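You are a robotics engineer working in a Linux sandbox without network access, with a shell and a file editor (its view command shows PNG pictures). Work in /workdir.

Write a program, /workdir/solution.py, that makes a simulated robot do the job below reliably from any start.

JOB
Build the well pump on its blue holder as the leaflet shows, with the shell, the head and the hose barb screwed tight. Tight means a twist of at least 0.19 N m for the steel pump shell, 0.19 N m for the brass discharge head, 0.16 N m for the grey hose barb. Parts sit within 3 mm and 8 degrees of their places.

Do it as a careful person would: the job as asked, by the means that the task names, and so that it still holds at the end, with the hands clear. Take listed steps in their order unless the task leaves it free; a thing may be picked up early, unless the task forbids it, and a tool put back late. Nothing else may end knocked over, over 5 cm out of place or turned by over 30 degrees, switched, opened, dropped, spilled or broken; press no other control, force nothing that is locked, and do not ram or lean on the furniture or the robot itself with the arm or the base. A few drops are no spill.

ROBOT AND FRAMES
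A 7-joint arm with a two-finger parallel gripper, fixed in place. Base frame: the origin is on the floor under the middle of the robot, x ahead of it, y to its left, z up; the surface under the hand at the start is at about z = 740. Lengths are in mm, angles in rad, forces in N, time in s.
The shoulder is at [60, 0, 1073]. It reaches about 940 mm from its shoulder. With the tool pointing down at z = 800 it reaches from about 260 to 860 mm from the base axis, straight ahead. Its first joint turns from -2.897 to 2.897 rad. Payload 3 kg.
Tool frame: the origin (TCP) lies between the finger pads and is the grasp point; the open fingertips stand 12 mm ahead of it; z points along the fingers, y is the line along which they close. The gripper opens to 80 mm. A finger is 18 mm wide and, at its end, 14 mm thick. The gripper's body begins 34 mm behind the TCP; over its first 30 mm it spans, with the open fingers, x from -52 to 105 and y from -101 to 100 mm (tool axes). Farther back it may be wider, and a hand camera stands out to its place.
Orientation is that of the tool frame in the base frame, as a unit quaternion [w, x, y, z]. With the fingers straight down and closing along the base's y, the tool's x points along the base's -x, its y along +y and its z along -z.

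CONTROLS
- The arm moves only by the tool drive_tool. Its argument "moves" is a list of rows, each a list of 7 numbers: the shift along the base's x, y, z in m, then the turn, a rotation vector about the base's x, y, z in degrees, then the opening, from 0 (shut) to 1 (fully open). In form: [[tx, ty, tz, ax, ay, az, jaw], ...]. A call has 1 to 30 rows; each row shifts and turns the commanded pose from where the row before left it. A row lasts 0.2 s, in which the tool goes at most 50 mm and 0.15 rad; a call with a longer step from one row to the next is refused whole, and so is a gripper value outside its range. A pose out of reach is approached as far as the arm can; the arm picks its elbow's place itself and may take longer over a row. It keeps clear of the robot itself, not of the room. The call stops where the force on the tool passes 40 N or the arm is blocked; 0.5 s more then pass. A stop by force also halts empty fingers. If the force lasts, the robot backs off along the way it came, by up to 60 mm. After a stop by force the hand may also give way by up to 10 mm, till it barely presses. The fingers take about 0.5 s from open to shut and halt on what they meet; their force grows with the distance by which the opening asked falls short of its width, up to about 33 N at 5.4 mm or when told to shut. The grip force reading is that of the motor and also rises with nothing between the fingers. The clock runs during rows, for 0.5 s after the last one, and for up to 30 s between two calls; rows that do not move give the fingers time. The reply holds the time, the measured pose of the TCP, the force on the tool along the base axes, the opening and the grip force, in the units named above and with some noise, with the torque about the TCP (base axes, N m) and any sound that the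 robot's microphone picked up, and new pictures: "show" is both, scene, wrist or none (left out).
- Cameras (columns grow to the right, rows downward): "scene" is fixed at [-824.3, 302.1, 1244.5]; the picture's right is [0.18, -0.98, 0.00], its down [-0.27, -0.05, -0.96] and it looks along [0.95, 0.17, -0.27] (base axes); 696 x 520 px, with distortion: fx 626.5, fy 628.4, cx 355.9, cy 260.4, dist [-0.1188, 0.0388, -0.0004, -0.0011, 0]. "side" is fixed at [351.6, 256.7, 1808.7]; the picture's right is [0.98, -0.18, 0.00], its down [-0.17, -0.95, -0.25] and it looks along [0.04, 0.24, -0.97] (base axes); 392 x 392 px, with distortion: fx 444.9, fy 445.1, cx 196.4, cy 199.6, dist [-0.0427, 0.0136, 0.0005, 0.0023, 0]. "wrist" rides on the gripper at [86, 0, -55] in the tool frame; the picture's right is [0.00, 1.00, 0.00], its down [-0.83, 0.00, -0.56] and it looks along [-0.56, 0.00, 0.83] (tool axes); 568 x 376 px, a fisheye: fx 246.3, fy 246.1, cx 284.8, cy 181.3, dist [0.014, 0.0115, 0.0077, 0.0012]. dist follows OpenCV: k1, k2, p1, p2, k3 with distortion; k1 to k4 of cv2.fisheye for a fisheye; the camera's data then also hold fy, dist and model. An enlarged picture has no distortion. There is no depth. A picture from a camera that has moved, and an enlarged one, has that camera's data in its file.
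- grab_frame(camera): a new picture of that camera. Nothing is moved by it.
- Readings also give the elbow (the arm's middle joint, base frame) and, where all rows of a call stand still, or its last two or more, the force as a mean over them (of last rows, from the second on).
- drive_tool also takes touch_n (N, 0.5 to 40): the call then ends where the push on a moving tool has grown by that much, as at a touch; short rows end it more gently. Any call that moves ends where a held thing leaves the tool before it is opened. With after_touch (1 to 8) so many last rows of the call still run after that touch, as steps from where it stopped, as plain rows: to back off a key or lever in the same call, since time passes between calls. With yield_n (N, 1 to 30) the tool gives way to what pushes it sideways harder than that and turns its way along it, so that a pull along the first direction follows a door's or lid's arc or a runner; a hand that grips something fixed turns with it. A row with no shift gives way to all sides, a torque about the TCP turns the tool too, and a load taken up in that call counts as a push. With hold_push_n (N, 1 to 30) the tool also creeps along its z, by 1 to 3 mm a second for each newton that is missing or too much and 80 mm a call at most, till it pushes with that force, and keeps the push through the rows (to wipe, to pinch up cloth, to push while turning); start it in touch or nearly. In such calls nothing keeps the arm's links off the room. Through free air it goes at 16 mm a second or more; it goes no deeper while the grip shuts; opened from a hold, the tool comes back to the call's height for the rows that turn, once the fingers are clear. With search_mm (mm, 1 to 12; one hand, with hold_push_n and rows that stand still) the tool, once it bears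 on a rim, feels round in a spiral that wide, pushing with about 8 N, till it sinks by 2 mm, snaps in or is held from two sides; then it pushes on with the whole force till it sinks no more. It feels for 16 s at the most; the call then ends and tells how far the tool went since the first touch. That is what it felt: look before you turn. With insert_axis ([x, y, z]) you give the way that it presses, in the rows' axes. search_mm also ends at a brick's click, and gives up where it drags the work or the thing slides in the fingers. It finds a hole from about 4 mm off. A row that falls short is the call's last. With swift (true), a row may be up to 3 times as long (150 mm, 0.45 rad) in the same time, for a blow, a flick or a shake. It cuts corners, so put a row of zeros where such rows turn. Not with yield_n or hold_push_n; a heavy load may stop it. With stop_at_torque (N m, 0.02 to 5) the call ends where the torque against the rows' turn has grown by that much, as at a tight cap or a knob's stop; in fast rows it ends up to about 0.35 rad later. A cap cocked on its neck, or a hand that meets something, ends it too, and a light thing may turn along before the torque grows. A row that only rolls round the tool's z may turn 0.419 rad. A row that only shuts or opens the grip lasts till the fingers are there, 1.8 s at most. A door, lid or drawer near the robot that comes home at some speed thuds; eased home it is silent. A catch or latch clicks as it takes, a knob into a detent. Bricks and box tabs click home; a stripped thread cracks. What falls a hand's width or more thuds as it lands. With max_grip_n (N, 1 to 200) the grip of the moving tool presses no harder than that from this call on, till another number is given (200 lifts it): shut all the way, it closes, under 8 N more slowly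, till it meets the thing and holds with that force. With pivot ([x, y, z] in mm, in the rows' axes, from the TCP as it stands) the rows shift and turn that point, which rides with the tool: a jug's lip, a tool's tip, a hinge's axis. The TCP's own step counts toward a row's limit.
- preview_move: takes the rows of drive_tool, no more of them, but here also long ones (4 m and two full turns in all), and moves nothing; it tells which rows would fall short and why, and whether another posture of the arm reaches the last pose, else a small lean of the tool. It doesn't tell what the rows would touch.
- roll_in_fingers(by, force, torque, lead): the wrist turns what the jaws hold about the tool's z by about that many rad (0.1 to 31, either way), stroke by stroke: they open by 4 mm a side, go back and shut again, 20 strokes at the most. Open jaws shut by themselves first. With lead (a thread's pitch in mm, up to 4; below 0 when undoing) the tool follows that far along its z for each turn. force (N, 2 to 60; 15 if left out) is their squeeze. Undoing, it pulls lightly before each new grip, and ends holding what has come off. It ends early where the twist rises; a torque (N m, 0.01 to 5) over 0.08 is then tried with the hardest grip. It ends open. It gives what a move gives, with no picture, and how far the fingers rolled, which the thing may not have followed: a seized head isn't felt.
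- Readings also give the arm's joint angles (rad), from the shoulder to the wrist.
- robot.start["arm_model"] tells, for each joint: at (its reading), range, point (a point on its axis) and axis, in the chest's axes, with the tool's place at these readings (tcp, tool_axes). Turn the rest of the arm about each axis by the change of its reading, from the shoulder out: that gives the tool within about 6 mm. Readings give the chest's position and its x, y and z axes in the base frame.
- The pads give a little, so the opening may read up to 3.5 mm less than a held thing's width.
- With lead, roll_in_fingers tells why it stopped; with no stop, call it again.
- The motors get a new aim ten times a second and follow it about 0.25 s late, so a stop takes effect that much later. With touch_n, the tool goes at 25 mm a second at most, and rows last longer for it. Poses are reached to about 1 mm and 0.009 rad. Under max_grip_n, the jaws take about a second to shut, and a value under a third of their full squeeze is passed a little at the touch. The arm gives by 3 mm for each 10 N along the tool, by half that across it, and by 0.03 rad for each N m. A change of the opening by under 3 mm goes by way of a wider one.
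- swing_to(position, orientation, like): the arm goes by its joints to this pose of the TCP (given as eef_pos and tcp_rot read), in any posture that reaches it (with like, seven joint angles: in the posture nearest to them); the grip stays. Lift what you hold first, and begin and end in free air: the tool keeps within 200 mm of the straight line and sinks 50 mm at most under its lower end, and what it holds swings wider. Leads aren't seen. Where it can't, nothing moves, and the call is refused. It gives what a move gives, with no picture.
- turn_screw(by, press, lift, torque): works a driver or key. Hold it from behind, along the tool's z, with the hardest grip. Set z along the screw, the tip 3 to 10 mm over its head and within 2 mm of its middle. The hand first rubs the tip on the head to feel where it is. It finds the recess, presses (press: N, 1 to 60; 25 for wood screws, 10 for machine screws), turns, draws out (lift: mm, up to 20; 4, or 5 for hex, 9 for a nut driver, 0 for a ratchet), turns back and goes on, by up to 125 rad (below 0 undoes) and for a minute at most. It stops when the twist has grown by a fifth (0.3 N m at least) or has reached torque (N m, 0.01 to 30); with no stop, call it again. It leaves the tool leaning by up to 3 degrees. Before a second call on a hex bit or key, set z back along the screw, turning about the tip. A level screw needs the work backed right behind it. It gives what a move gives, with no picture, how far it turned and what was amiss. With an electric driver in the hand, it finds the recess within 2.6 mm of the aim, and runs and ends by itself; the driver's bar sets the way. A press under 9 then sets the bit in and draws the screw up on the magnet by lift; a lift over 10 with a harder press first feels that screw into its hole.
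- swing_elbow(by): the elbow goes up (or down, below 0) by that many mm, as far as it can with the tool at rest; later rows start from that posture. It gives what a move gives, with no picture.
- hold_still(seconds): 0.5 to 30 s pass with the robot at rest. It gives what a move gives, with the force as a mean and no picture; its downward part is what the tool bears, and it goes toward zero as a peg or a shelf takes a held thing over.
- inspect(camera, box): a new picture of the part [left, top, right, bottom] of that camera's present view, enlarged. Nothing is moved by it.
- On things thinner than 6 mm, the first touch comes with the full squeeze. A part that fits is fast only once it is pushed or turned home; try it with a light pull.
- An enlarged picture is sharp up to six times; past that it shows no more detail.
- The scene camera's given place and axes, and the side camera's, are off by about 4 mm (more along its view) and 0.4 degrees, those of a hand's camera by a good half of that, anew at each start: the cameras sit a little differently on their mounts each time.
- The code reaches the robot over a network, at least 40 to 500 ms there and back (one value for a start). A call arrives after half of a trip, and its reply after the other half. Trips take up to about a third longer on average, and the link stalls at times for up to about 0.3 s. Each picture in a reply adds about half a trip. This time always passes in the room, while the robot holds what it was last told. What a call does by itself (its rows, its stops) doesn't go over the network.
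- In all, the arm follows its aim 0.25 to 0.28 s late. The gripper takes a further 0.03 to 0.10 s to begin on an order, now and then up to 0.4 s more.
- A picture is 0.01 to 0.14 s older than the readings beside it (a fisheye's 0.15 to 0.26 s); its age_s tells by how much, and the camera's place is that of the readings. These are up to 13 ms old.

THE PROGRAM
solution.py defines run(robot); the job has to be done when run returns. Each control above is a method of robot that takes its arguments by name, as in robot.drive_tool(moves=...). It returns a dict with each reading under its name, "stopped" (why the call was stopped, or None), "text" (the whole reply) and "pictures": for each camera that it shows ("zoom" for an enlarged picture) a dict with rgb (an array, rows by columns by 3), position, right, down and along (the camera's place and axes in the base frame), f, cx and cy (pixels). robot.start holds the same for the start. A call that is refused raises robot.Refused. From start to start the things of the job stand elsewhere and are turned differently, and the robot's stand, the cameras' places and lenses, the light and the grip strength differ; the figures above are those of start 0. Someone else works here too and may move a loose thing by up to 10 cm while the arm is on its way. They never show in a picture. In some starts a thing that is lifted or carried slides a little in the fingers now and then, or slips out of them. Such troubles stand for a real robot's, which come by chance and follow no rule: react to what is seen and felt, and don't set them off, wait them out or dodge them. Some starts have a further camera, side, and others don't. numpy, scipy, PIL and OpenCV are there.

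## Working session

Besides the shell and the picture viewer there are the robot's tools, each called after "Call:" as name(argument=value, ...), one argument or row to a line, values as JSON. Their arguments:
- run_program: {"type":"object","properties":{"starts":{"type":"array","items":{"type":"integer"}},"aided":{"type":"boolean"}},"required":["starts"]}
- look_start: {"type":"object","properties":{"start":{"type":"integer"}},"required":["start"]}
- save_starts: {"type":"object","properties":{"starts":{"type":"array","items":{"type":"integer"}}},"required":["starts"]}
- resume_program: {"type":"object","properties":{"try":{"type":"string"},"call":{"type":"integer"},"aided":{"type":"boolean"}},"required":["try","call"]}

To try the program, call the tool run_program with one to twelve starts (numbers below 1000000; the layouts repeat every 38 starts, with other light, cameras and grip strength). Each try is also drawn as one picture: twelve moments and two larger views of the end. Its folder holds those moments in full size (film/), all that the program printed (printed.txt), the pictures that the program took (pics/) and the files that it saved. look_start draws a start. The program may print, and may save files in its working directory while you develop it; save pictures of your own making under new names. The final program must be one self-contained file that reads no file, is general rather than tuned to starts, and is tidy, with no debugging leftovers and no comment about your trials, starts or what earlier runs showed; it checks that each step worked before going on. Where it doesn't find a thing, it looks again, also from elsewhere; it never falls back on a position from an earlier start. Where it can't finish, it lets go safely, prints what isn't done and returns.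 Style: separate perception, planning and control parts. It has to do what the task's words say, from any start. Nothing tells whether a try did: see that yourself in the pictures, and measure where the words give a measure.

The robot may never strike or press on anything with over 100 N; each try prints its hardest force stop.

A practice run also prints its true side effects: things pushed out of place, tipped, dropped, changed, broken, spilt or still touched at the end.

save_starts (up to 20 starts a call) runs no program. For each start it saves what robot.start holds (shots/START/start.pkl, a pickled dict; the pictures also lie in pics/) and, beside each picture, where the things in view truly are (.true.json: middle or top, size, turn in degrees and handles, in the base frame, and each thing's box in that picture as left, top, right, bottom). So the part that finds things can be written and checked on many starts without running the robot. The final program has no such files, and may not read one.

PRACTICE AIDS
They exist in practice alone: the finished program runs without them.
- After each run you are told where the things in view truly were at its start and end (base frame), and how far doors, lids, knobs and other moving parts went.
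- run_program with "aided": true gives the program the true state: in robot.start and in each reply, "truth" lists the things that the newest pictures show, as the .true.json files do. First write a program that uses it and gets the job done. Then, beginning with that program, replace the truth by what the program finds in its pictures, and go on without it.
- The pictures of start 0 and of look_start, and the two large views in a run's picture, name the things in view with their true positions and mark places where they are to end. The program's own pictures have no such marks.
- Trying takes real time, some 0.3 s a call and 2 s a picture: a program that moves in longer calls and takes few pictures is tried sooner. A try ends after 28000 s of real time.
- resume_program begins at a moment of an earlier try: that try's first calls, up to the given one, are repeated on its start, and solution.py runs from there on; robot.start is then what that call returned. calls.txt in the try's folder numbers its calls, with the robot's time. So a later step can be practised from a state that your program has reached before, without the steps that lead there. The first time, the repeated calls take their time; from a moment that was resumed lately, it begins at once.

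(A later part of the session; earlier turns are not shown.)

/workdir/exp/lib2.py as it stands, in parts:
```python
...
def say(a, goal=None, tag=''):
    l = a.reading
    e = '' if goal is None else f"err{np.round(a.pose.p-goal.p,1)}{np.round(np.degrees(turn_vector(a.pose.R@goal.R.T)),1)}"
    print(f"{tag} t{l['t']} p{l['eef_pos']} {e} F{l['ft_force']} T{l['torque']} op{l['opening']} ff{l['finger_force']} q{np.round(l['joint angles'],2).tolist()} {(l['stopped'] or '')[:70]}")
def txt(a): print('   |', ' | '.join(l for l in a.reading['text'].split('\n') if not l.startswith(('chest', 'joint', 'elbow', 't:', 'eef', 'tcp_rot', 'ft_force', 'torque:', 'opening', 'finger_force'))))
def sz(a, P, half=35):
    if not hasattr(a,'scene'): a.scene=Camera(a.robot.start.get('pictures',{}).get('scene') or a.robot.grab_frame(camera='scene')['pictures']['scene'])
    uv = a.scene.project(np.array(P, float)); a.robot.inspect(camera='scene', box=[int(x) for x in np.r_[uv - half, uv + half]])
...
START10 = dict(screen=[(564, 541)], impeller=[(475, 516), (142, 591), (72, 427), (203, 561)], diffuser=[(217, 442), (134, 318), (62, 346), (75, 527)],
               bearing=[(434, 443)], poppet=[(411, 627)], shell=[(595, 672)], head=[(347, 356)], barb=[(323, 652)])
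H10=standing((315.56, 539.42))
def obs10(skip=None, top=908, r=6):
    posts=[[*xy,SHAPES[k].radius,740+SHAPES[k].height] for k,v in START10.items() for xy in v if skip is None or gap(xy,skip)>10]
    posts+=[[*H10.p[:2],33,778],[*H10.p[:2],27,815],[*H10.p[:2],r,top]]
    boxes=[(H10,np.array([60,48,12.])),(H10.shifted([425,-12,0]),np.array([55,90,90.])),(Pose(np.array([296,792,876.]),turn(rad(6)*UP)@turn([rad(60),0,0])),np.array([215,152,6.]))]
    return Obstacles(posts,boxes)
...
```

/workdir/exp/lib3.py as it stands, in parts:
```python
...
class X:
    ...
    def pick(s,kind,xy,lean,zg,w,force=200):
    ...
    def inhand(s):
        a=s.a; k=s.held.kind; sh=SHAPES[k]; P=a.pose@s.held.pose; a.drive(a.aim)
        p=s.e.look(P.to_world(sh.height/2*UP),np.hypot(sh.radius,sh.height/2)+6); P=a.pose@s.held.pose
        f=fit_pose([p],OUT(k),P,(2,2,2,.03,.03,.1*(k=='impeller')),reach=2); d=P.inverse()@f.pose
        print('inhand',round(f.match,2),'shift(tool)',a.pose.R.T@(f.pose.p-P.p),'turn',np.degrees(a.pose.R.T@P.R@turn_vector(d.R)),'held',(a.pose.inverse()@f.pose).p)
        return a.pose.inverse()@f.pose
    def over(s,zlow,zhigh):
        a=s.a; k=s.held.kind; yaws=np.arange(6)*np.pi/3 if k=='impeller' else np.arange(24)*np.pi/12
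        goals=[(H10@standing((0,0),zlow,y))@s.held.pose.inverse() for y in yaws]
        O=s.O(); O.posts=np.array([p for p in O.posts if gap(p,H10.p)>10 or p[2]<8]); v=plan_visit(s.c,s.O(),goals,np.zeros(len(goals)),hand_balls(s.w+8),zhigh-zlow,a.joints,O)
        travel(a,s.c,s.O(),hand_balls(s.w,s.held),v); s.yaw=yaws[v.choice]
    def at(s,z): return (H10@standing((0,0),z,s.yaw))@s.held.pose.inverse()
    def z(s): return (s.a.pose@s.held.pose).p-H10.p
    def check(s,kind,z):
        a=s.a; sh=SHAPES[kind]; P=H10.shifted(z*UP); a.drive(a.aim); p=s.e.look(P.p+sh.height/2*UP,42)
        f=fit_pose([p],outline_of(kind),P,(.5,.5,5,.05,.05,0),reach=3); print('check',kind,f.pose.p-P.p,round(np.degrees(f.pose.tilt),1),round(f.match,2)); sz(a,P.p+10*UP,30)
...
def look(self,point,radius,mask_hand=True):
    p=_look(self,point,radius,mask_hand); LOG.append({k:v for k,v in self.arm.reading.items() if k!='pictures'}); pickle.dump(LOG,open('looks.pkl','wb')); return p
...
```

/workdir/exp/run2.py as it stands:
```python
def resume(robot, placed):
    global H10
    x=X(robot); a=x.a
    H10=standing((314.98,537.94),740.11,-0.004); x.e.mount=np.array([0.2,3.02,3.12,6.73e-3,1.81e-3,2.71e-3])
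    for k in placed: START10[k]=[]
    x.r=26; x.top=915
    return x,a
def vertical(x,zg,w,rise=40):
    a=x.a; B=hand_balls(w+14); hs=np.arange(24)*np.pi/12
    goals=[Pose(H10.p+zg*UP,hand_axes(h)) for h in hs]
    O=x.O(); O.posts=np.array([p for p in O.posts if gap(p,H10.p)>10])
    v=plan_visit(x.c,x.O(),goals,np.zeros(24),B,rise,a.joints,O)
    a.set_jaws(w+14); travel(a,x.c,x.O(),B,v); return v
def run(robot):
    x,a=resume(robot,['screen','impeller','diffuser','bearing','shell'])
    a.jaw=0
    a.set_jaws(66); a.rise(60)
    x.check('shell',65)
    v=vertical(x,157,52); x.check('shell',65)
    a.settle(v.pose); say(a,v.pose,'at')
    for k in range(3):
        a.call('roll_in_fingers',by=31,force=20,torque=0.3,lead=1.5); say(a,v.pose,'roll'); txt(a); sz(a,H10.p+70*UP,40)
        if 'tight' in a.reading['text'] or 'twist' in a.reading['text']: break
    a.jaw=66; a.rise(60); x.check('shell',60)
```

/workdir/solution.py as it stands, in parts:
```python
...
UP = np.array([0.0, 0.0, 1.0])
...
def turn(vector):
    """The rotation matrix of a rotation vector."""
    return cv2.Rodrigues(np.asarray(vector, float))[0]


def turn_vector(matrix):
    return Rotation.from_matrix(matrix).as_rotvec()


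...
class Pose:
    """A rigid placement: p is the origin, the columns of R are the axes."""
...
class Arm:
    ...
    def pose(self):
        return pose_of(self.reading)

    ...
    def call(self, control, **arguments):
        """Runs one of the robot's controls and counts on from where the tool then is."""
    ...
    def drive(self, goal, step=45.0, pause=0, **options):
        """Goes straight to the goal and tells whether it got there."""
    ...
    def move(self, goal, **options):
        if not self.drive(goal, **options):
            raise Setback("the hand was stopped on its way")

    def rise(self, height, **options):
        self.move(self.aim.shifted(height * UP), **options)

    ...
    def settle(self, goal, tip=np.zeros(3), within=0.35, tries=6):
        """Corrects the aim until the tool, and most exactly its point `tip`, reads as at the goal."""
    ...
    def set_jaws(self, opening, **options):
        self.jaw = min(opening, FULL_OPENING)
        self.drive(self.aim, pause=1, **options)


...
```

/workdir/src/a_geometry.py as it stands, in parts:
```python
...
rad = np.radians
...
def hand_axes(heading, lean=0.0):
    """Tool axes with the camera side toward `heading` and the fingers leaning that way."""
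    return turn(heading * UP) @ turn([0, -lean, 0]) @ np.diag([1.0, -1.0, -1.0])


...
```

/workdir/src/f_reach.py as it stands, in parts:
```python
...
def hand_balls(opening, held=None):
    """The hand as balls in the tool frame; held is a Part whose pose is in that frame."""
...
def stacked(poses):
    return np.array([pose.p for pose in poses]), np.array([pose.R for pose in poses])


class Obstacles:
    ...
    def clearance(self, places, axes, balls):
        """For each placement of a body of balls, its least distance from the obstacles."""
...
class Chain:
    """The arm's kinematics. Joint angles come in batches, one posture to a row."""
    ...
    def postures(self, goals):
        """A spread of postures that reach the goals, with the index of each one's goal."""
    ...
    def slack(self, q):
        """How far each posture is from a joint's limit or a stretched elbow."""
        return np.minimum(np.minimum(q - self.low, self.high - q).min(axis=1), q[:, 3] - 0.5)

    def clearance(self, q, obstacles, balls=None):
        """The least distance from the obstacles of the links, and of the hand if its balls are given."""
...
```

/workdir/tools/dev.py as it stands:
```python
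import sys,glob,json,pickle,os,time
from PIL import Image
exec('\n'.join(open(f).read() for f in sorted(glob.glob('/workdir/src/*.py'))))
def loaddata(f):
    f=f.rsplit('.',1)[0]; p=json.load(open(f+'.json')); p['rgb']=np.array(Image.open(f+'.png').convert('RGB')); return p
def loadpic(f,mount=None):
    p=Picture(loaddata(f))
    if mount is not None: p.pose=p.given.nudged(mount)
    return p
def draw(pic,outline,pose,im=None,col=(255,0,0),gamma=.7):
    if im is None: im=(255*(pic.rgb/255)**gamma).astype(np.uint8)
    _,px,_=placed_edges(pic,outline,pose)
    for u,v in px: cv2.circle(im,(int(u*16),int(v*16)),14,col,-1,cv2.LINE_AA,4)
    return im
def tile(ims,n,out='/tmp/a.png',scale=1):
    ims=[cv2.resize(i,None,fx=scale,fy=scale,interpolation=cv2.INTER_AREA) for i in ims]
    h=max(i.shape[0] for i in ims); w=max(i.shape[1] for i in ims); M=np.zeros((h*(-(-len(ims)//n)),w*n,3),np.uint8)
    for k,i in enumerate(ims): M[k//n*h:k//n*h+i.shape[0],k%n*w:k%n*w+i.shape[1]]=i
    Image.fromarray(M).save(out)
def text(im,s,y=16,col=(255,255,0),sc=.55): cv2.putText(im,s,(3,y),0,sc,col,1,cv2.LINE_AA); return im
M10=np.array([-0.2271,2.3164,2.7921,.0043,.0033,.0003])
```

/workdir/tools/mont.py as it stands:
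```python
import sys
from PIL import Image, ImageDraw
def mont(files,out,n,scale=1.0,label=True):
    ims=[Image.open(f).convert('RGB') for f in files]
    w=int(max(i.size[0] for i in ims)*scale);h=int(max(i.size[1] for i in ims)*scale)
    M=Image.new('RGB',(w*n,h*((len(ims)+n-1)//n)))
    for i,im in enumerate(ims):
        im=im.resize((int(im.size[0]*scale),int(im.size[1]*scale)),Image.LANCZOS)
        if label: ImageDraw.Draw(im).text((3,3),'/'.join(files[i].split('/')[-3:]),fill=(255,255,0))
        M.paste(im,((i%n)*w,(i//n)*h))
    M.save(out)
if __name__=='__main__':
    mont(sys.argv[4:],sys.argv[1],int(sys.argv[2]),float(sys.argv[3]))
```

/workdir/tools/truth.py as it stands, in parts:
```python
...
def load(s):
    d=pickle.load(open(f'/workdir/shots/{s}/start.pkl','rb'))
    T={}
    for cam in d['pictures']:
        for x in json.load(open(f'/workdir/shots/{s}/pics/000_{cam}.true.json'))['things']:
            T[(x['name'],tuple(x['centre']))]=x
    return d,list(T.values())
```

View /tmp/a.png

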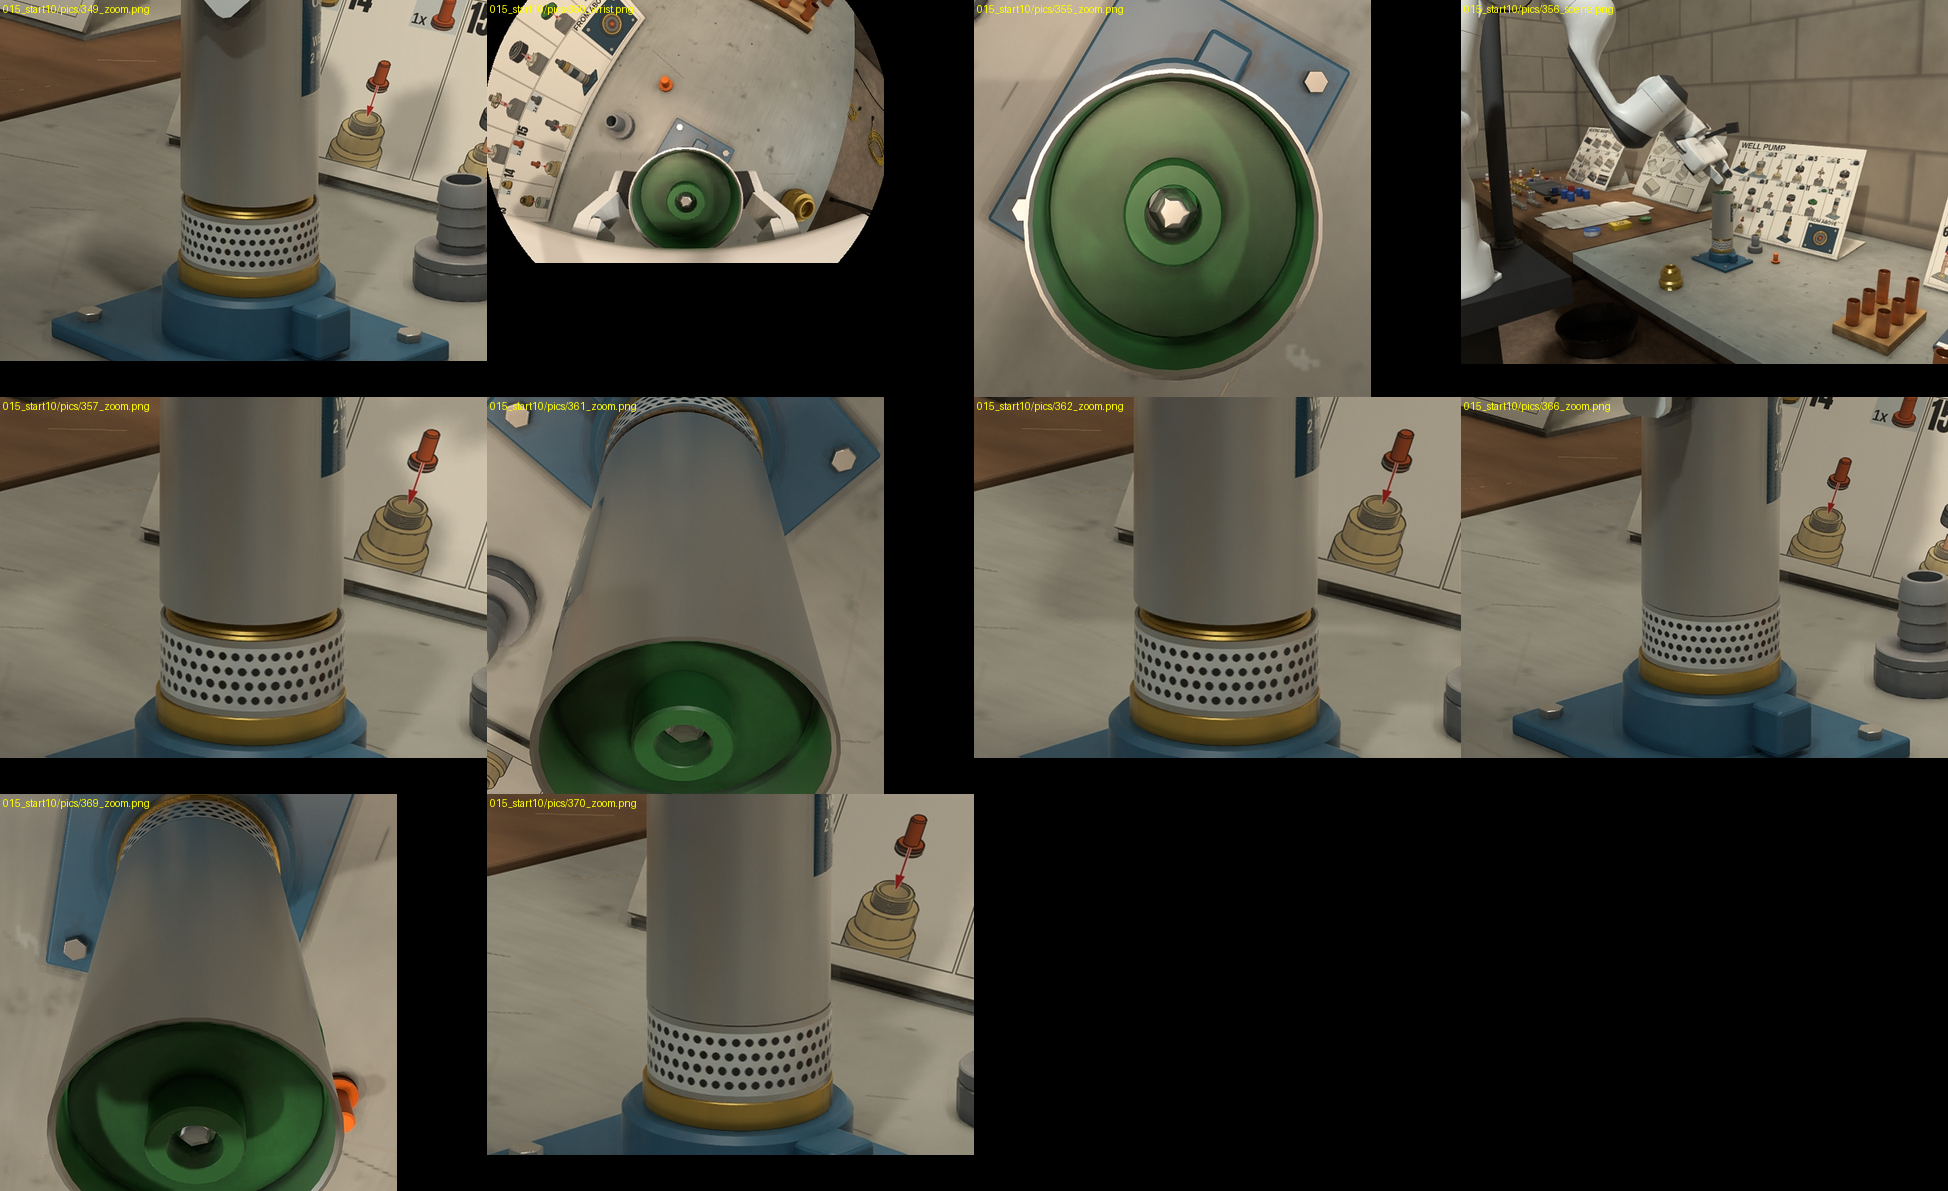

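```bash
cd /workdir; python - <<'EOF'
s=open('exp/run2.py').read()
s=s[:s.index('def run(robot)')]+'''
def twist(x,zg,w,t=0.25):
    a=x.a; v=vertical(x,zg,w); a.settle(v.pose); a.set_jaws(0,max_grip_n=200); a.drive(a.aim,pause=2); say(a,v.pose,'grip')
    for k in range(8):
        g=Pose(a.aim.p,turn(-0.03*UP)@a.aim.R); ok=a.drive(g,pause=2); print('  turn',round((k+1)*.03,2),a.reading['torque'],np.round(np.degrees(turn_vector(a.pose.R@v.pose.R.T)),1),a.reading['stopped'])
        if abs(a.reading['torque'][2])>t: break
    a.set_jaws(w+14); a.rise(40)
def run(robot):
    x,a=resume(robot,['screen','impeller','diffuser','bearing','shell'])
    print([t for t in robot.start.get('truth',[]) if 'shell' in str(t)])
    twist(x,157,52)
    x.pick('head',START10['head'][0],0,30,43,30)
    x.over(160,180); h=x.inhand(); x.held.pose=h
    a.settle(x.at(172),tip=x.held.pose.p); sz(a,H10.p+175*UP,40); x.e.look((a.pose@x.held.pose).p,50)
    ok=a.drive(x.at(158),step=2,touch_n=6); say(a,None,'down'); print('z',x.z()); sz(a,H10.p+175*UP,40)
    p0=a.pose
    a.call('roll_in_fingers',by=31,force=20,torque=0.3,lead=1.5); say(a,p0,'roll'); txt(a); sz(a,H10.p+175*UP,40)
    a.jaw=60; a.rise(50); x.check('head',160); x.top=945
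    x.pick('poppet',START10['poppet'][0],0,23,12,20)
    x.over(194,214); h=x.inhand(); x.held.pose=h
    a.settle(x.at(207),tip=x.held.pose.p); sz(a,H10.p+205*UP,30); x.e.look((a.pose@x.held.pose).p,30)
    ok=a.drive(x.at(192),step=2,touch_n=6); say(a,None,'down'); print('z',x.z()); sz(a,H10.p+205*UP,30)
    a.set_jaws(22); a.rise(40); x.check('poppet',194); x.top=960
    x.pick('barb',START10['barb'][0],0,16,40,30)
    x.over(194,226); h=x.inhand(); x.held.pose=h
    a.settle(x.at(220),tip=x.held.pose.p); a.move(x.at(209),step=3,touch_n=6); a.settle(x.at(207),tip=x.held.pose.p); sz(a,H10.p+205*UP,30); x.e.look((a.pose@x.held.pose).p,40)
    ok=a.drive(x.at(192),step=2,touch_n=6); say(a,None,'down'); print('z',x.z()); sz(a,H10.p+205*UP,30)
    p0=a.pose
    a.call('roll_in_fingers',by=31,force=20,torque=0.26,lead=1.5); say(a,p0,'roll'); txt(a); sz(a,H10.p+205*UP,40)
    a.jaw=60; a.rise(60); x.check('barb',194)
    print([t for t in a.reading.get('truth',[])])
'''
open('exp/run2.py','w').write(s)
EOF
cat src/*.py exp/lib2.py exp/lib3.py exp/run2.py > solution.py
```

```text
(no output)
```

Call:
resume_program(
  try="015_start10",
  call=329,
  aided=true,
)

```text
start 10: the program crashed; ended at 483 s after 48 calls; force stops 0; side effects: none; picture: runs/016_start10/film.png
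truly, at the start (base frame, mm): intake screen middle [564.0, 541.0, 751.0], turned -106.0 degrees; cream impeller middle [142.0, 591.0, 750.0], turned 176.0 degrees; black diffuser middle [62.0, 346.0, 752.0], turned 171.0 degrees; cream impeller middle [475.0, 516.0, 750.0], turned 20.0 degrees; black diffuser middle [134.0, 318.0, 752.0], turned 179.0 degrees; cream impeller middle [72.0, 427.0, 750.0], turned -60.0 degrees; black diffuser middle [75.0, 527.0, 752.0], turned 45.0 degrees; cream impeller middle [203.0, 561.0, 750.0], turned 72.0 degrees; black diffuser middle [217.0, 442.0, 752.0], turned -87.0 degrees; green top bearing middle [434.0, 443.0, 750.0], turned -3.0 degrees; orange check poppet middle [411.0, 627.0, 752.0], turned 16.0 degrees; steel pump shell middle [595.0, 672.0, 794.0], turned 157.0 degrees; brass discharge head middle [347.0, 356.0, 762.0], turned -176.0 degrees; grey hose barb middle [323.0, 652.0, 762.0], turned -142.0 degrees
truly, at the end (base frame, mm): intake screen middle [315.0, 538.0, 789.0], turned -98.0 degrees; green top bearing middle [315.0, 538.0, 900.0], turned 12.0 degrees; orange check poppet middle [411.0, 627.0, 752.0], turned 16.0 degrees; steel pump shell middle [315.0, 538.0, 855.0], turned 162.0 degrees; brass discharge head middle [315.0, 538.0, 923.0], turned -31.0 degrees; grey hose barb middle [323.0, 652.0, 762.0], turned -142.0 degrees; well pump leaflet middle [294.0, 814.0, 873.0], turned 6.0 degrees; long copper riser middle [708.0, 574.0, 782.0], turned 0.0 degrees; short copper riser middle [708.0, 518.0, 772.0], turned 0.0 degrees
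[{'name': 'steel pump shell', 'centre': [315.0, 538.0, 855.0], 'size': [53.0, 53.0, 108.0], 'yaw': 163.0, 'tilt': 0, 'foot_top_z': [800.0, 909.0]}]
grip t390.6 p[314.7, 538.0, 896.8] err[-0.3  0.1 -0.3][-0.   0.1 -0.1] F[-1.3, 1.9, 0.2] T[0.01, 0.02, 0.01] op53.6 ff28.1 q[1.13, 0.37, 0.0, 2.05, 0.0, 0.72, 0.87] 
  turn 0.03 [0.01, 0.03, 0.29] [-0.   0.1 -1. ] None
head seen [346.9  355.62 740.11] 180 0.77 heading 180
gripped t404.1 p[346.4, 355.4, 770.0] err[-0.5 -0.2 -0.1][-0.1 -0.1  0.2] F[0.2, -0.8, -0.3] T[0.03, -0.01, 0.03] op48.3 ff27.6 q[0.87, 0.4, 0.02, 2.51, -0.04, 0.23, 0.92] 
inhand 0.87 shift(tool) [ 0.23 -0.03 -0.08] turn [ 0.03  0.23 -0.  ] held [-0.21  0.03 29.81]
down t415.4 p[314.6, 538.0, 935.7]  F[-0.3, -0.4, -2.4] T[0.03, 0.0, -0.02] op48.5 ff28.3 q[1.1, 0.3, 0.03, 2.03, -0.02, 0.81, 0.88] stopped in row 5: the force on the tool changed by as much as was aske
z [ -0.11   0.04 165.78]
roll t479.4 p[315.4, 537.6, 933.2] err[ 0.8 -0.4 -2.5][  0.2  -0.2 -50.7] F[0.0, 0.5, 0.5] T[-0.01, 0.0, -0.01] op73.0 ff0.1 q[0.98, 0.31, 0.16, 2.03, -0.08, 0.8, 1.8] 
   | mean force: [0.1, 0.24, 0.16] | fingers rolled: 16.581 | strokes: 6
check head [-0.16  0.05  2.05] 0.1 0.79
Traceback (most recent call last):
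  File "solution.py", line 944, in run
    x.pick('poppet',START10['poppet'][0],0,23,12,20)
    ~~~~~~^^^^^^^^^^^^^^^^^^^^^^^^^^^^^^^^^^^^^^^^^^
  File "solution.py", line 881, in pick
    a.set_jaws(w+14); travel(a,s.c,s.O(),B,v); a.drive(a.aim)
                      ~~~~~~^^^^^^^^^^^^^^^^^
  File "solution.py", line 853, in travel
    r=plan_route(c,O,balls,a.joints,v.posture_above)
                                    ^^^^^^^^^^^^^^^
AttributeError: 'NoneType' object has no attribute 'posture_above'
```

```bash
cd /workdir; python tools/mont.py /tmp/a.png 4 0.7 runs/016_start10/pics/*zoom.png; tail -12 runs/016_start10/calls.txt; cat > /tmp/t.py <<'EOF'
exec(open('/workdir/tools/dev.py').read())
exec(open('/workdir/exp/lib2.py').read())
st=pickle.load(open('/workdir/shots/10/start.pkl','rb')); c=Chain(st)
for k in ['screen','impeller','diffuser','bearing','shell','head']: START10[k]=[]
xy=(411,627); O=obs10(None,945,26); Oh=obs10(xy,945,26)
hs=np.arange(24)*np.pi/12; goals=[Pose(np.array([*xy,763.]),hand_axes(h)) for h in hs]
B=hand_balls(26)
print(Oh.clearance(*stacked(goals),B).round())
q,i=c.postures(goals); print(np.c_[i,c.slack(q),c.clearance(q,O)].round(1).tolist())
EOF
python /tmp/t.py
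```

```text
366 413.6 s grab_frame
367 413.7 s inspect
368 413.9 s inspect
369 415.4 s drive_tool
370 415.5 s inspect
371 479.4 s roll_in_fingers
372 479.5 s inspect
373 480.5 s drive_tool
374 481.3 s drive_tool
375 481.3 s inspect
376 481.6 s inspect
377 482.8 s drive_tool
[ 10.  10.  10.  10.   8.   8.   8.   8.  -4.  -4.  -2.  10.  10.  10.  -5. -11.   1.   8.   8.   8.  -4.  -6.  -2.  10.]
[[0.0, 0.8, -38.2], [0.0, 0.6, -39.9], [0.0, 0.6, -34.8], [0.0, 0.7, -34.6], [0.0, 0.7, -39.9], [1.0, 0.8, -38.2], [1.0, 0.6, -39.9], [1.0, 0.6, -34.8], [1.0, 0.7, -34.6], [1.0, 0.7, -39.9], [2.0, 0.8, -38.2], [2.0, 0.6, -39.9], [2.0, 0.6, -34.8], [2.0, 0.7, -34.6], [2.0, 0.7, -39.9], [3.0, 0.8, -38.2], [3.0, 0.6, -39.9], [3.0, 0.4, -34.7], [3.0, 0.7, -39.9], [4.0, 0.5, -38.2], [4.0, 0.6, -39.9], [4.0, 0.1, -34.7], [4.0, 0.7, -39.9], [5.0, 0.3, -38.2], [5.0, 0.6, -39.9], [5.0, 0.5, -39.9], [6.0, 0.0, -38.3], [6.0, 0.4, -39.9], [6.0, 0.2, -39.9], [7.0, 0.2, -39.9], [7.0, 0.1, -34.7], [8.0, 0.4, -34.7], [8.0, 0.2, -34.6], [9.0, 0.2, -38.2], [9.0, 0.6, -34.7], [9.0, 0.4, -34.6], [10.0, 0.5, -38.2], [10.0, 0.1, -39.9], [10.0, 0.6, -34.7], [10.0, 0.7, -34.6], [11.0, 0.8, -38.2], [11.0, 0.3, -39.9], [11.0, 0.6, -34.7], [11.0, 0.7, -34.6], [12.0, 0.8, -38.2], [12.0, 0.6, -39.9], [12.0, 0.6, -34.7], [12.0, 0.7, -34.6], [12.0, 0.7, -39.9], [13.0, 0.8, -38.2], [13.0, 0.6, -39.9], [13.0, 0.6, -34.8], [13.0, 0.7, -34.6], [13.0, 0.7, -39.9], [14.0, 0.8, -38.2], [14.0, 0.6, -39.9], [14.0, 0.6, -34.8], [14.0, 0.7, -34.6], [14.0, 0.7, -39.9], [15.0, 0.8, -38.2], [15.0, 0.6, -39.9], [15.0, 0.6, -34.8], [15.0, 0.7, -34.6], [15.0, 0.7, -39.9], [16.0, 0.8, -38.2], [16.0, 0.6, -39.9], [16.0, 0.6, -34.8], [16.0, 0.7, -34.6], [16.0, 0.7, -39.9], [17.0, 0.8, -38.2], [17.0, 0.6, -39.9], [17.0, 0.6, -34.8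], [17.0, 0.7, -34.6], [17.0, 0.7, -39.9], [18.0, 0.8, -38.2], [18.0, 0.6, -39.9], [18.0, 0.6, -34.8], [18.0, 0.7, -34.6], [18.0, 0.7, -39.9], [19.0, 0.8, -38.2], [19.0, 0.6, -39.9], [19.0, 0.6, -34.8], [19.0, 0.7, -34.6], [19.0, 0.7, -39.9], [20.0, 0.8, -38.2], [20.0, 0.6, -39.9], [20.0, 0.6, -34.8], [20.0, 0.7, -34.6], [20.0, 0.7, -39.9], [21.0, 0.8, -38.2], [21.0, 0.6, -39.9], [21.0, 0.6, -34.8], [21.0, 0.7, -34.6], [21.0, 0.7, -39.9], [22.0, 0.8, -38.2], [22.0, 0.6, -39.9], [22.0, 0.6, -34.8], [22.0, 0.7, -34.6], [22.0, 0.7, -39.9], [23.0, 0.8, -38.2], [23.0, 0.6, -39.9], [23.0, 0.6, -34.8], [23.0, 0.7, -34.6], [23.0, 0.7, -39.9]]
```

View /tmp/a.png

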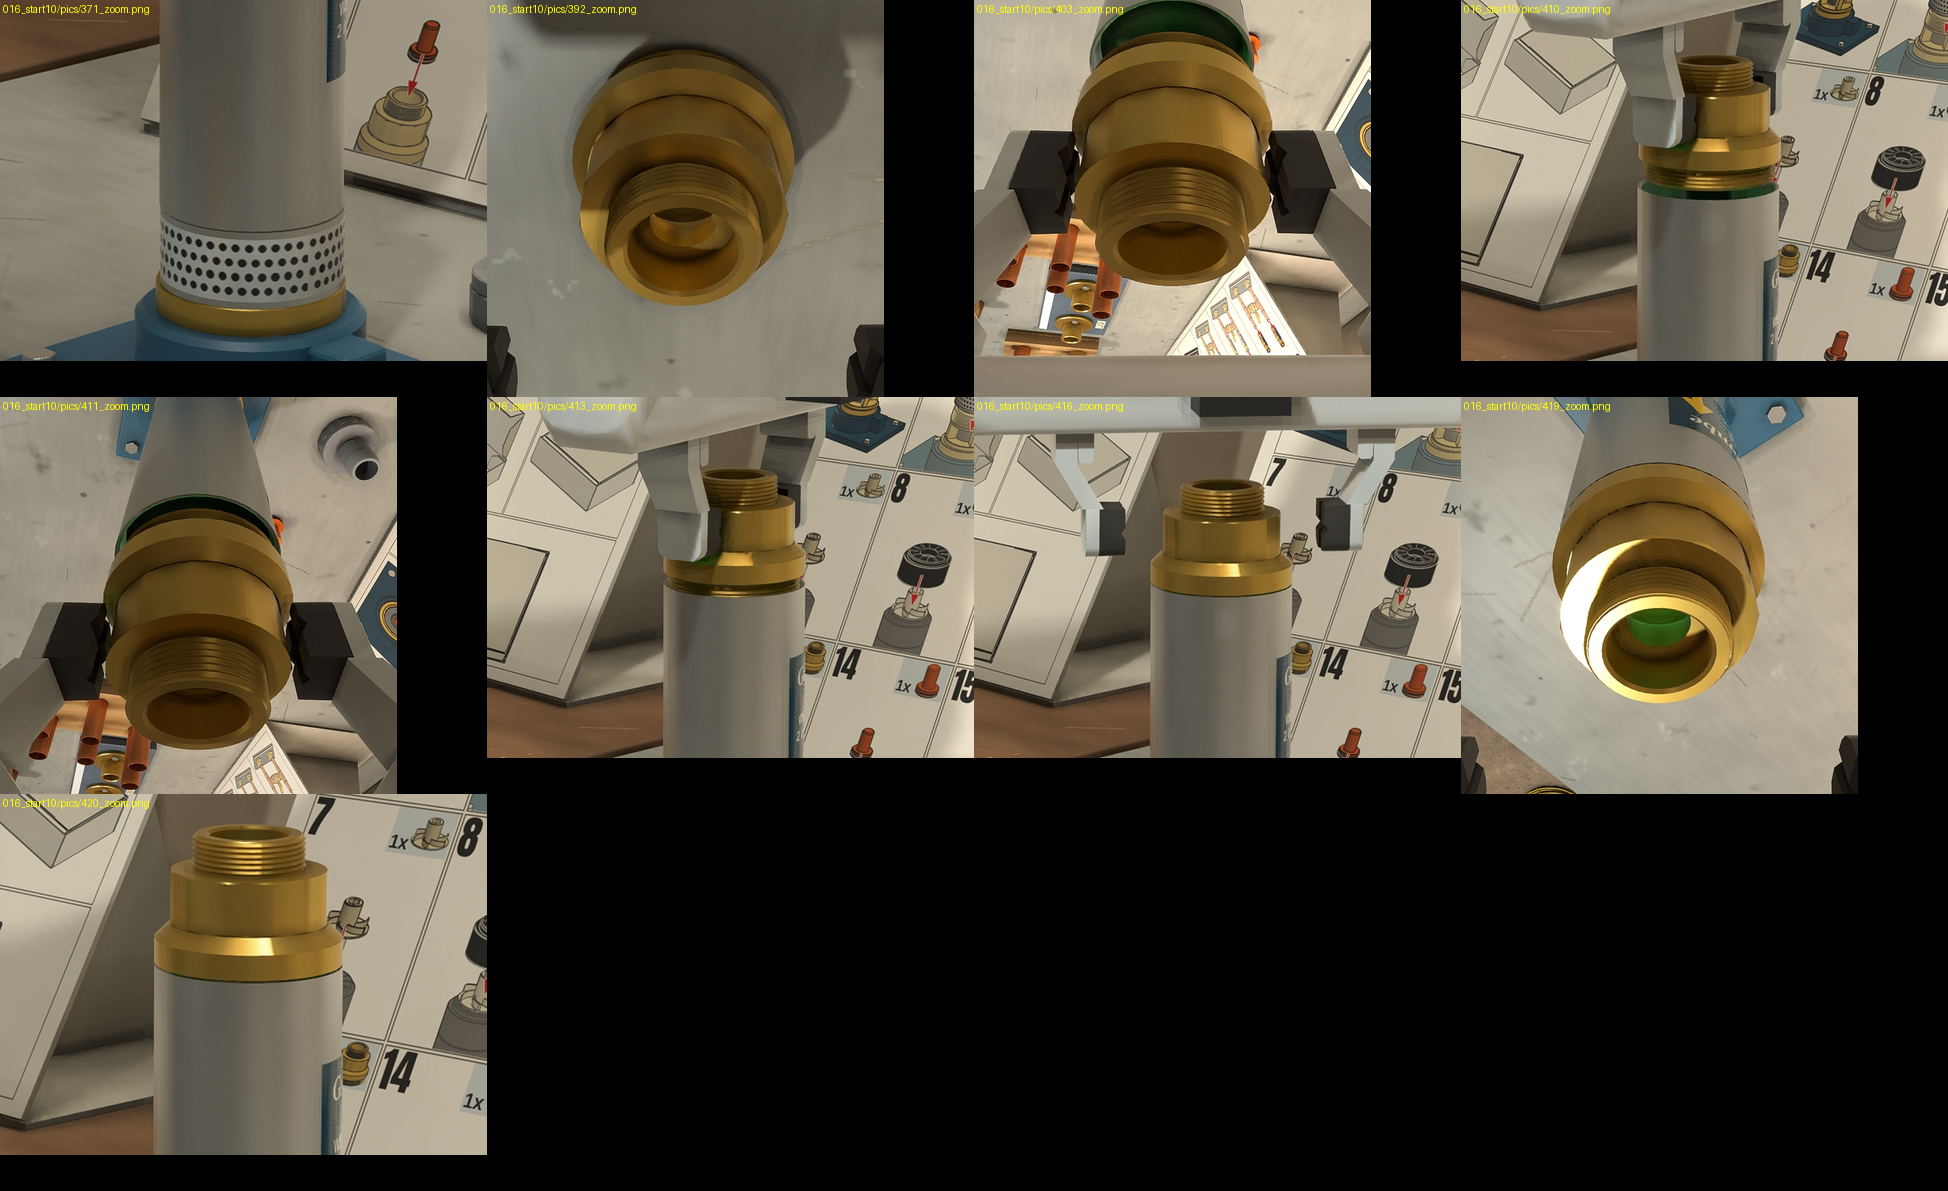

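```bash
cd /workdir; python - <<'EOF'
s=open('exp/run2.py').read()
s=s[:s.index('def run(robot)')]+'''
def run(robot):
    x,a=resume(robot,['screen','impeller','diffuser','bearing','shell','head']); x.top=946
    v=vertical(x,194,44); a.settle(v.pose)
    a.call('roll_in_fingers',by=31,force=20,torque=0.3,lead=1.5); say(a,v.pose,'roll'); txt(a); sz(a,H10.p+175*UP,40)
    a.jaw=60; a.rise(50); x.check('head',160); twist(x,194,44)
    x.pick('poppet',START10['poppet'][0],43,22,12,20)
    x.over(198,214); h=x.inhand(); x.held.pose=h
    a.settle(x.at(208),tip=x.held.pose.p); sz(a,H10.p+205*UP,30); x.e.look((a.pose@x.held.pose).p,30)
    ok=a.drive(x.at(199),step=2,touch_n=6); say(a,None,'down'); print('z',x.z()); sz(a,H10.p+205*UP,30)
    a.set_jaws(22); a.rise(40); x.check('poppet',194); x.top=960
    x.pick('barb',START10['barb'][0],43,33,21,30)
    x.over(194,226); h=x.inhand(); x.held.pose=h
    a.settle(x.at(222),tip=x.held.pose.p); a.move(x.at(210),step=3,touch_n=6); a.settle(x.at(208),tip=x.held.pose.p); sz(a,H10.p+205*UP,30); x.e.look((a.pose@x.held.pose).p,40)
    ok=a.drive(x.at(192),step=2,touch_n=6); say(a,None,'down'); print('z',x.z()); sz(a,H10.p+205*UP,30)
    z=x.z()[2]; a.set_jaws(36); a.rise(40); x.check('barb',z); x.top=990
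    v=vertical(x,z+16,40,50); a.settle(v.pose)
    for k in range(3):
        a.call('roll_in_fingers',by=31,force=20,torque=0.26,lead=1.5); say(a,v.pose,'roll'); txt(a); sz(a,H10.p+205*UP,40)
        if a.reading['stopped']: break
    a.jaw=60; a.rise(60); x.check('barb',194); twist(x,211,40,0.2)
'''
open('exp/run2.py','w').write(s)
EOF
cat src/*.py exp/lib2.py exp/lib3.py exp/run2.py > solution.py
```

```text
(no output)
```

Call:
resume_program(
  try="016_start10",
  call=376,
)

```text
start 10: the program crashed; ended at 551 s after 53 calls; force stops 0; side effects: none; picture: runs/017_start10/film.png
truly, at the start (base frame, mm): intake screen middle [564.0, 541.0, 751.0], turned -106.0 degrees; cream impeller middle [142.0, 591.0, 750.0], turned 176.0 degrees; black diffuser middle [62.0, 346.0, 752.0], turned 171.0 degrees; cream impeller middle [475.0, 516.0, 750.0], turned 20.0 degrees; black diffuser middle [134.0, 318.0, 752.0], turned 179.0 degrees; cream impeller middle [72.0, 427.0, 750.0], turned -60.0 degrees; black diffuser middle [75.0, 527.0, 752.0], turned 45.0 degrees; cream impeller middle [203.0, 561.0, 750.0], turned 72.0 degrees; black diffuser middle [217.0, 442.0, 752.0], turned -87.0 degrees; green top bearing middle [434.0, 443.0, 750.0], turned -3.0 degrees; orange check poppet middle [411.0, 627.0, 752.0], turned 16.0 degrees; steel pump shell middle [595.0, 672.0, 794.0], turned 157.0 degrees; brass discharge head middle [347.0, 356.0, 762.0], turned -176.0 degrees; grey hose barb middle [323.0, 652.0, 762.0], turned -142.0 degrees
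truly, at the end (base frame, mm): intake screen middle [315.0, 538.0, 789.0], turned -98.0 degrees; orange check poppet middle [315.0, 538.0, 947.0], turned 47.0 degrees; steel pump shell middle [315.0, 538.0, 855.0], turned 158.0 degrees; brass discharge head middle [315.0, 538.0, 923.0], turned -164.0 degrees; grey hose barb middle [323.0, 652.0, 762.0], turned -142.0 degrees; well pump leaflet middle [294.0, 814.0, 873.0], turned 6.0 degrees
roll t515.0 p[314.8, 538.1, 936.3] err[-0.2  0.2  2.2][ -0.2  -0.2 106.1] F[-0.3, 0.3, -0.2] T[0.01, 0.01, 0.0] op72.0 ff0.1 q[0.79, 0.32, 0.35, 2.03, -0.16, 0.81, -0.36] the twist at the wrist rose to the torque asked for
   | mean force: [-0.06, 0.1, 0.06] | fingers rolled: 1.902 | strokes: 3 | stopped: the twist at the wrist rose to the torque asked for
check head [-0.06 -0.21  1.43] 0.1 0.86
grip t525.0 p[315.2, 538.1, 934.5] err[0.2 0.2 0.4][-0.1  0.1 -0.2] F[0.3, -0.5, 0.0] T[-0.03, -0.01, 0.06] op47.2 ff27.9 q[1.13, 0.31, -0.0, 2.03, 0.0, 0.8, -0.44] 
  turn 0.03 [0.0, 0.01, 0.36] [-0.1  0.1 -1.1] None
poppet seen [411.35 626.98 740.11] 150 0.95 heading 150
gripped t538.8 p[412.1, 626.1, 761.9] err[ 0.8 -0.9 -0.2][-0.2 -0.1  0.2] F[-0.5, -0.9, 0.5] T[0.0, 0.04, 0.02] op11.4 ff18.8 q[0.97, 1.08, -0.1, 1.23, 0.93, 1.17, 0.9] 
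inhand 0.94 shift(tool) [0.03 0.22 0.15] turn [-0.33  0.07 -0.31] held [-13.99   0.27  16.87]
down t546.7 p[316.1, 538.0, 961.6]  F[0.6, 0.3, -0.7] T[-0.02, -0.02, 0.03] op11.4 ff18.5 q[0.99, 0.53, -0.06, 1.64, 0.6, 1.51, 0.73] 
z [ -0.13   0.02 199.61]
check poppet [-0.49 -0.11  0.76] 1.6 0.77
Traceback (most recent call last):
  File "solution.py", line 944, in run
    x.pick('barb',START10['barb'][0],43,33,21,30)
    ~~~~~~^^^^^^^^^^^^^^^^^^^^^^^^^^^^^^^^^^^^^^^
  File "solution.py", line 881, in pick
    a.set_jaws(w+14); travel(a,s.c,s.O(),B,v); a.drive(a.aim)
                      ~~~~~~^^^^^^^^^^^^^^^^^
  File "solution.py", line 853, in travel
    r=plan_route(c,O,balls,a.joints,v.posture_above)
                                    ^^^^^^^^^^^^^^^
AttributeError: 'NoneType' object has no attribute 'posture_above'
```

```bash
cd /workdir; cat > /tmp/t.py <<'EOF'
exec(open('/workdir/tools/dev.py').read())
exec(open('/workdir/exp/lib2.py').read())
st=pickle.load(open('/workdir/shots/10/start.pkl','rb')); c=Chain(st)
for k in ['screen','impeller','diffuser','bearing','shell','head','poppet']: START10[k]=[]
xy=(323,652)
for top,r in ((906,5),(960,26)):
  O=obs10(None,top,r); Oh=obs10(xy,top,r)
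  for lean in (0,15,30,43,55):
    hs=np.arange(24)*np.pi/12; goals=[Pose(np.array([*xy,773.]),hand_axes(h,rad(lean))) for h in hs]
    B=hand_balls(35)
    hc=Oh.clearance(*stacked(goals),B)
    q,i=c.postures(goals); ok=(c.slack(q)>.05); cl=c.clearance(q,O)
    best=[(int(np.degrees(hs[k])),int(hc[k]),int(cl[(i==k)&ok].max())) for k in range(24) if ((i==k)&ok).any() and min(hc[k],cl[(i==k)&ok].max())>-12]
    print(top,lean,best)
EOF
python /tmp/t.py; tail -5 runs/017_start10/calls.txt
```

```text
906 0 [(14, -10, 38), (29, -3, 38), (45, 5, 38), (59, 12, 38), (75, 3, 16), (90, 0, 16), (105, 0, 12), (119, 4, 38), (135, 15, 38), (150, 0, 38), (195, -10, 38), (210, -3, 38), (224, 5, 38), (239, 11, 38), (255, 1, 38), (270, -6, 38), (285, 4, 38), (300, 20, 38), (315, 16, 38), (330, 0, 38)]
906 15 [(29, 0, 36), (45, 12, 28), (59, 19, -2), (75, 14, -4), (105, 16, 11), (119, 18, 14), (135, 3, 18), (150, -10, 21), (180, -11, 35), (195, -10, 40), (210, -9, 40), (224, -2, 40), (239, 9, 40), (255, 16, 40), (270, 14, 40), (285, 19, 40), (300, 19, 40), (315, 7, 40), (330, -3, 40), (344, -9, 40)]
906 30 [(45, 2, 13), (59, -2, -7), (119, -11, -8), (180, -11, 40), (285, 8, 2), (300, 6, 8), (315, -5, 20)]
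906 43 [(59, -6, -10)]
906 55 []
960 0 [(29, -3, -9), (45, 5, -9), (59, 12, -9), (119, 4, -9), (135, 13, -9), (150, -5, -9), (210, -3, -9), (224, 5, -9), (239, 5, -9), (285, -7, -9), (300, 18, -9), (315, 16, -9), (330, -5, -9)]
960 15 [(45, 3, -11), (195, -10, -9), (210, -9, 0), (224, -2, 8), (239, 9, 15), (255, -4, 20), (270, -6, 23), (285, 1, 25), (300, 19, 25), (315, 7, 24), (330, -3, 22), (344, -9, 19)]
960 30 [(180, -11, -5), (285, 8, 2), (300, 6, 8), (315, -5, 20)]
960 43 []
960 55 []
425 548.8 s drive_tool
426 549.6 s drive_tool
427 549.6 s inspect
428 549.8 s inspect
429 551.1 s drive_tool
```

```bash
cd /workdir; python - <<'EOF'
s=open('exp/run2.py').read()
a=s.index("    x,a=resume(robot,"); b=s.index("    x.pick('barb'")
s=s[:a]+"    x,a=resume(robot,['screen','impeller','diffuser','bearing','shell','head','poppet']); x.top=960\n"+s[b:].replace("43,33,21,30","15,33,21,30")
open('exp/run2.py','w').write(s)
EOF
cat src/*.py exp/lib2.py exp/lib3.py exp/run2.py > solution.py
```

```text
(no output)
```

Call:
resume_program(
  try="017_start10",
  call=428,
)

```text
start 10: the program ran to its end; ended at 694 s after 68 calls; force stops 0; side effects: none; picture: runs/018_start10/film.png
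truly, at the start (base frame, mm): intake screen middle [564.0, 541.0, 751.0], turned -106.0 degrees; cream impeller middle [142.0, 591.0, 750.0], turned 176.0 degrees; black diffuser middle [62.0, 346.0, 752.0], turned 171.0 degrees; cream impeller middle [475.0, 516.0, 750.0], turned 20.0 degrees; black diffuser middle [134.0, 318.0, 752.0], turned 179.0 degrees; cream impeller middle [72.0, 427.0, 750.0], turned -60.0 degrees; black diffuser middle [75.0, 527.0, 752.0], turned 45.0 degrees; cream impeller middle [203.0, 561.0, 750.0], turned 72.0 degrees; black diffuser middle [217.0, 442.0, 752.0], turned -87.0 degrees; green top bearing middle [434.0, 443.0, 750.0], turned -3.0 degrees; orange check poppet middle [411.0, 627.0, 752.0], turned 16.0 degrees; steel pump shell middle [595.0, 672.0, 794.0], turned 157.0 degrees; brass discharge head middle [347.0, 356.0, 762.0], turned -176.0 degrees; grey hose barb middle [323.0, 652.0, 762.0], turned -142.0 degrees
truly, at the end (base frame, mm): intake screen middle [315.0, 538.0, 789.0], turned -98.0 degrees; orange check poppet middle [315.0, 538.0, 947.0], turned 47.0 degrees; steel pump shell middle [315.0, 538.0, 855.0], turned 158.0 degrees; brass discharge head middle [315.0, 538.0, 923.0], turned -164.0 degrees; grey hose barb middle [315.0, 538.0, 957.0], turned -155.0 degrees; well pump leaflet middle [294.0, 814.0, 873.0], turned 6.0 degrees; long copper riser middle [708.0, 574.0, 782.0], turned 0.0 degrees
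barb seen [322.41 652.31 740.11] -60 0.85 heading 300
gripped t561.9 p[321.1, 652.5, 772.4] err[-1.3  0.2 -0.7][-0.  -0.1 -0.1] F[-0.7, -0.2, 0.7] T[0.0, 0.04, 0.03] op20.3 ff27.7 q[1.75, 1.17, -0.76, 1.29, 0.57, 1.11, -1.1] 
inhand 0.87 shift(tool) [ 0.36  0.12 -0.34] turn [-0.14 -0.31 -0.04] held [-7.25  0.17 31.05]
down t582.4 p[314.8, 539.6, 971.7]  F[0.8, 0.6, 0.8] T[0.05, -0.01, -0.01] op20.3 ff27.6 q[1.14, 0.36, 0.04, 1.8, -0.19, 1.19, -0.56] stopped in row 6: the force on the tool changed by as much as was aske
z [  0.14   0.52 199.73]
check barb [-0.19  0.    0.16] 0.1 0.81
roll t655.1 p[315.1, 537.9, 951.3] err[ 0.1 -0.  -4.5][  -0.6    0.  -130.4] F[-0.3, -0.1, 0.0] T[-0.02, -0.01, -0.02] op59.9 ff0.1 q[0.97, 0.29, 0.16, 2.02, -0.05, 0.85, 1.87] 
   | mean force: [0.01, -0.05, 0.0] | fingers rolled: 17.977 | strokes: 7
roll t677.4 p[315.1, 537.8, 951.7] err[ 0.1 -0.1 -4.1][ 0.   0.2 64.7] F[-0.6, -0.4, -0.1] T[0.0, 0.01, 0.02] op59.6 ff0.1 q[0.52, 0.35, 0.64, 2.01, -0.26, 0.87, -1.4] the twist at the wrist rose to the torque asked for
   | mean force: [-0.21, 0.04, 0.21] | fingers rolled: 0.541 | strokes: 2 | stopped: the twist at the wrist rose to the torque asked for
check barb [-0.12 -0.09  1.33] 0.2 0.82
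grip t690.7 p[315.0, 538.0, 951.4] err[0.  0.1 0.3][-0.2  0.1 -0.1] F[-1.2, 0.0, -0.7] T[-0.05, 0.04, 0.0] op39.2 ff28.1 q[1.12, 0.28, 0.01, 2.02, -0.01, 0.84, -1.48] 
  turn 0.03 [-0.01, 0.02, 0.3] [-0.2  0.1 -1.2] None
```

```bash
cd /workdir; python tools/mont.py /tmp/a.png 5 0.6 $(ls runs/017_start10/pics/*zoom.png | tail -7) runs/018_start10/pics/*zoom.png
```

```text
(no output)
```

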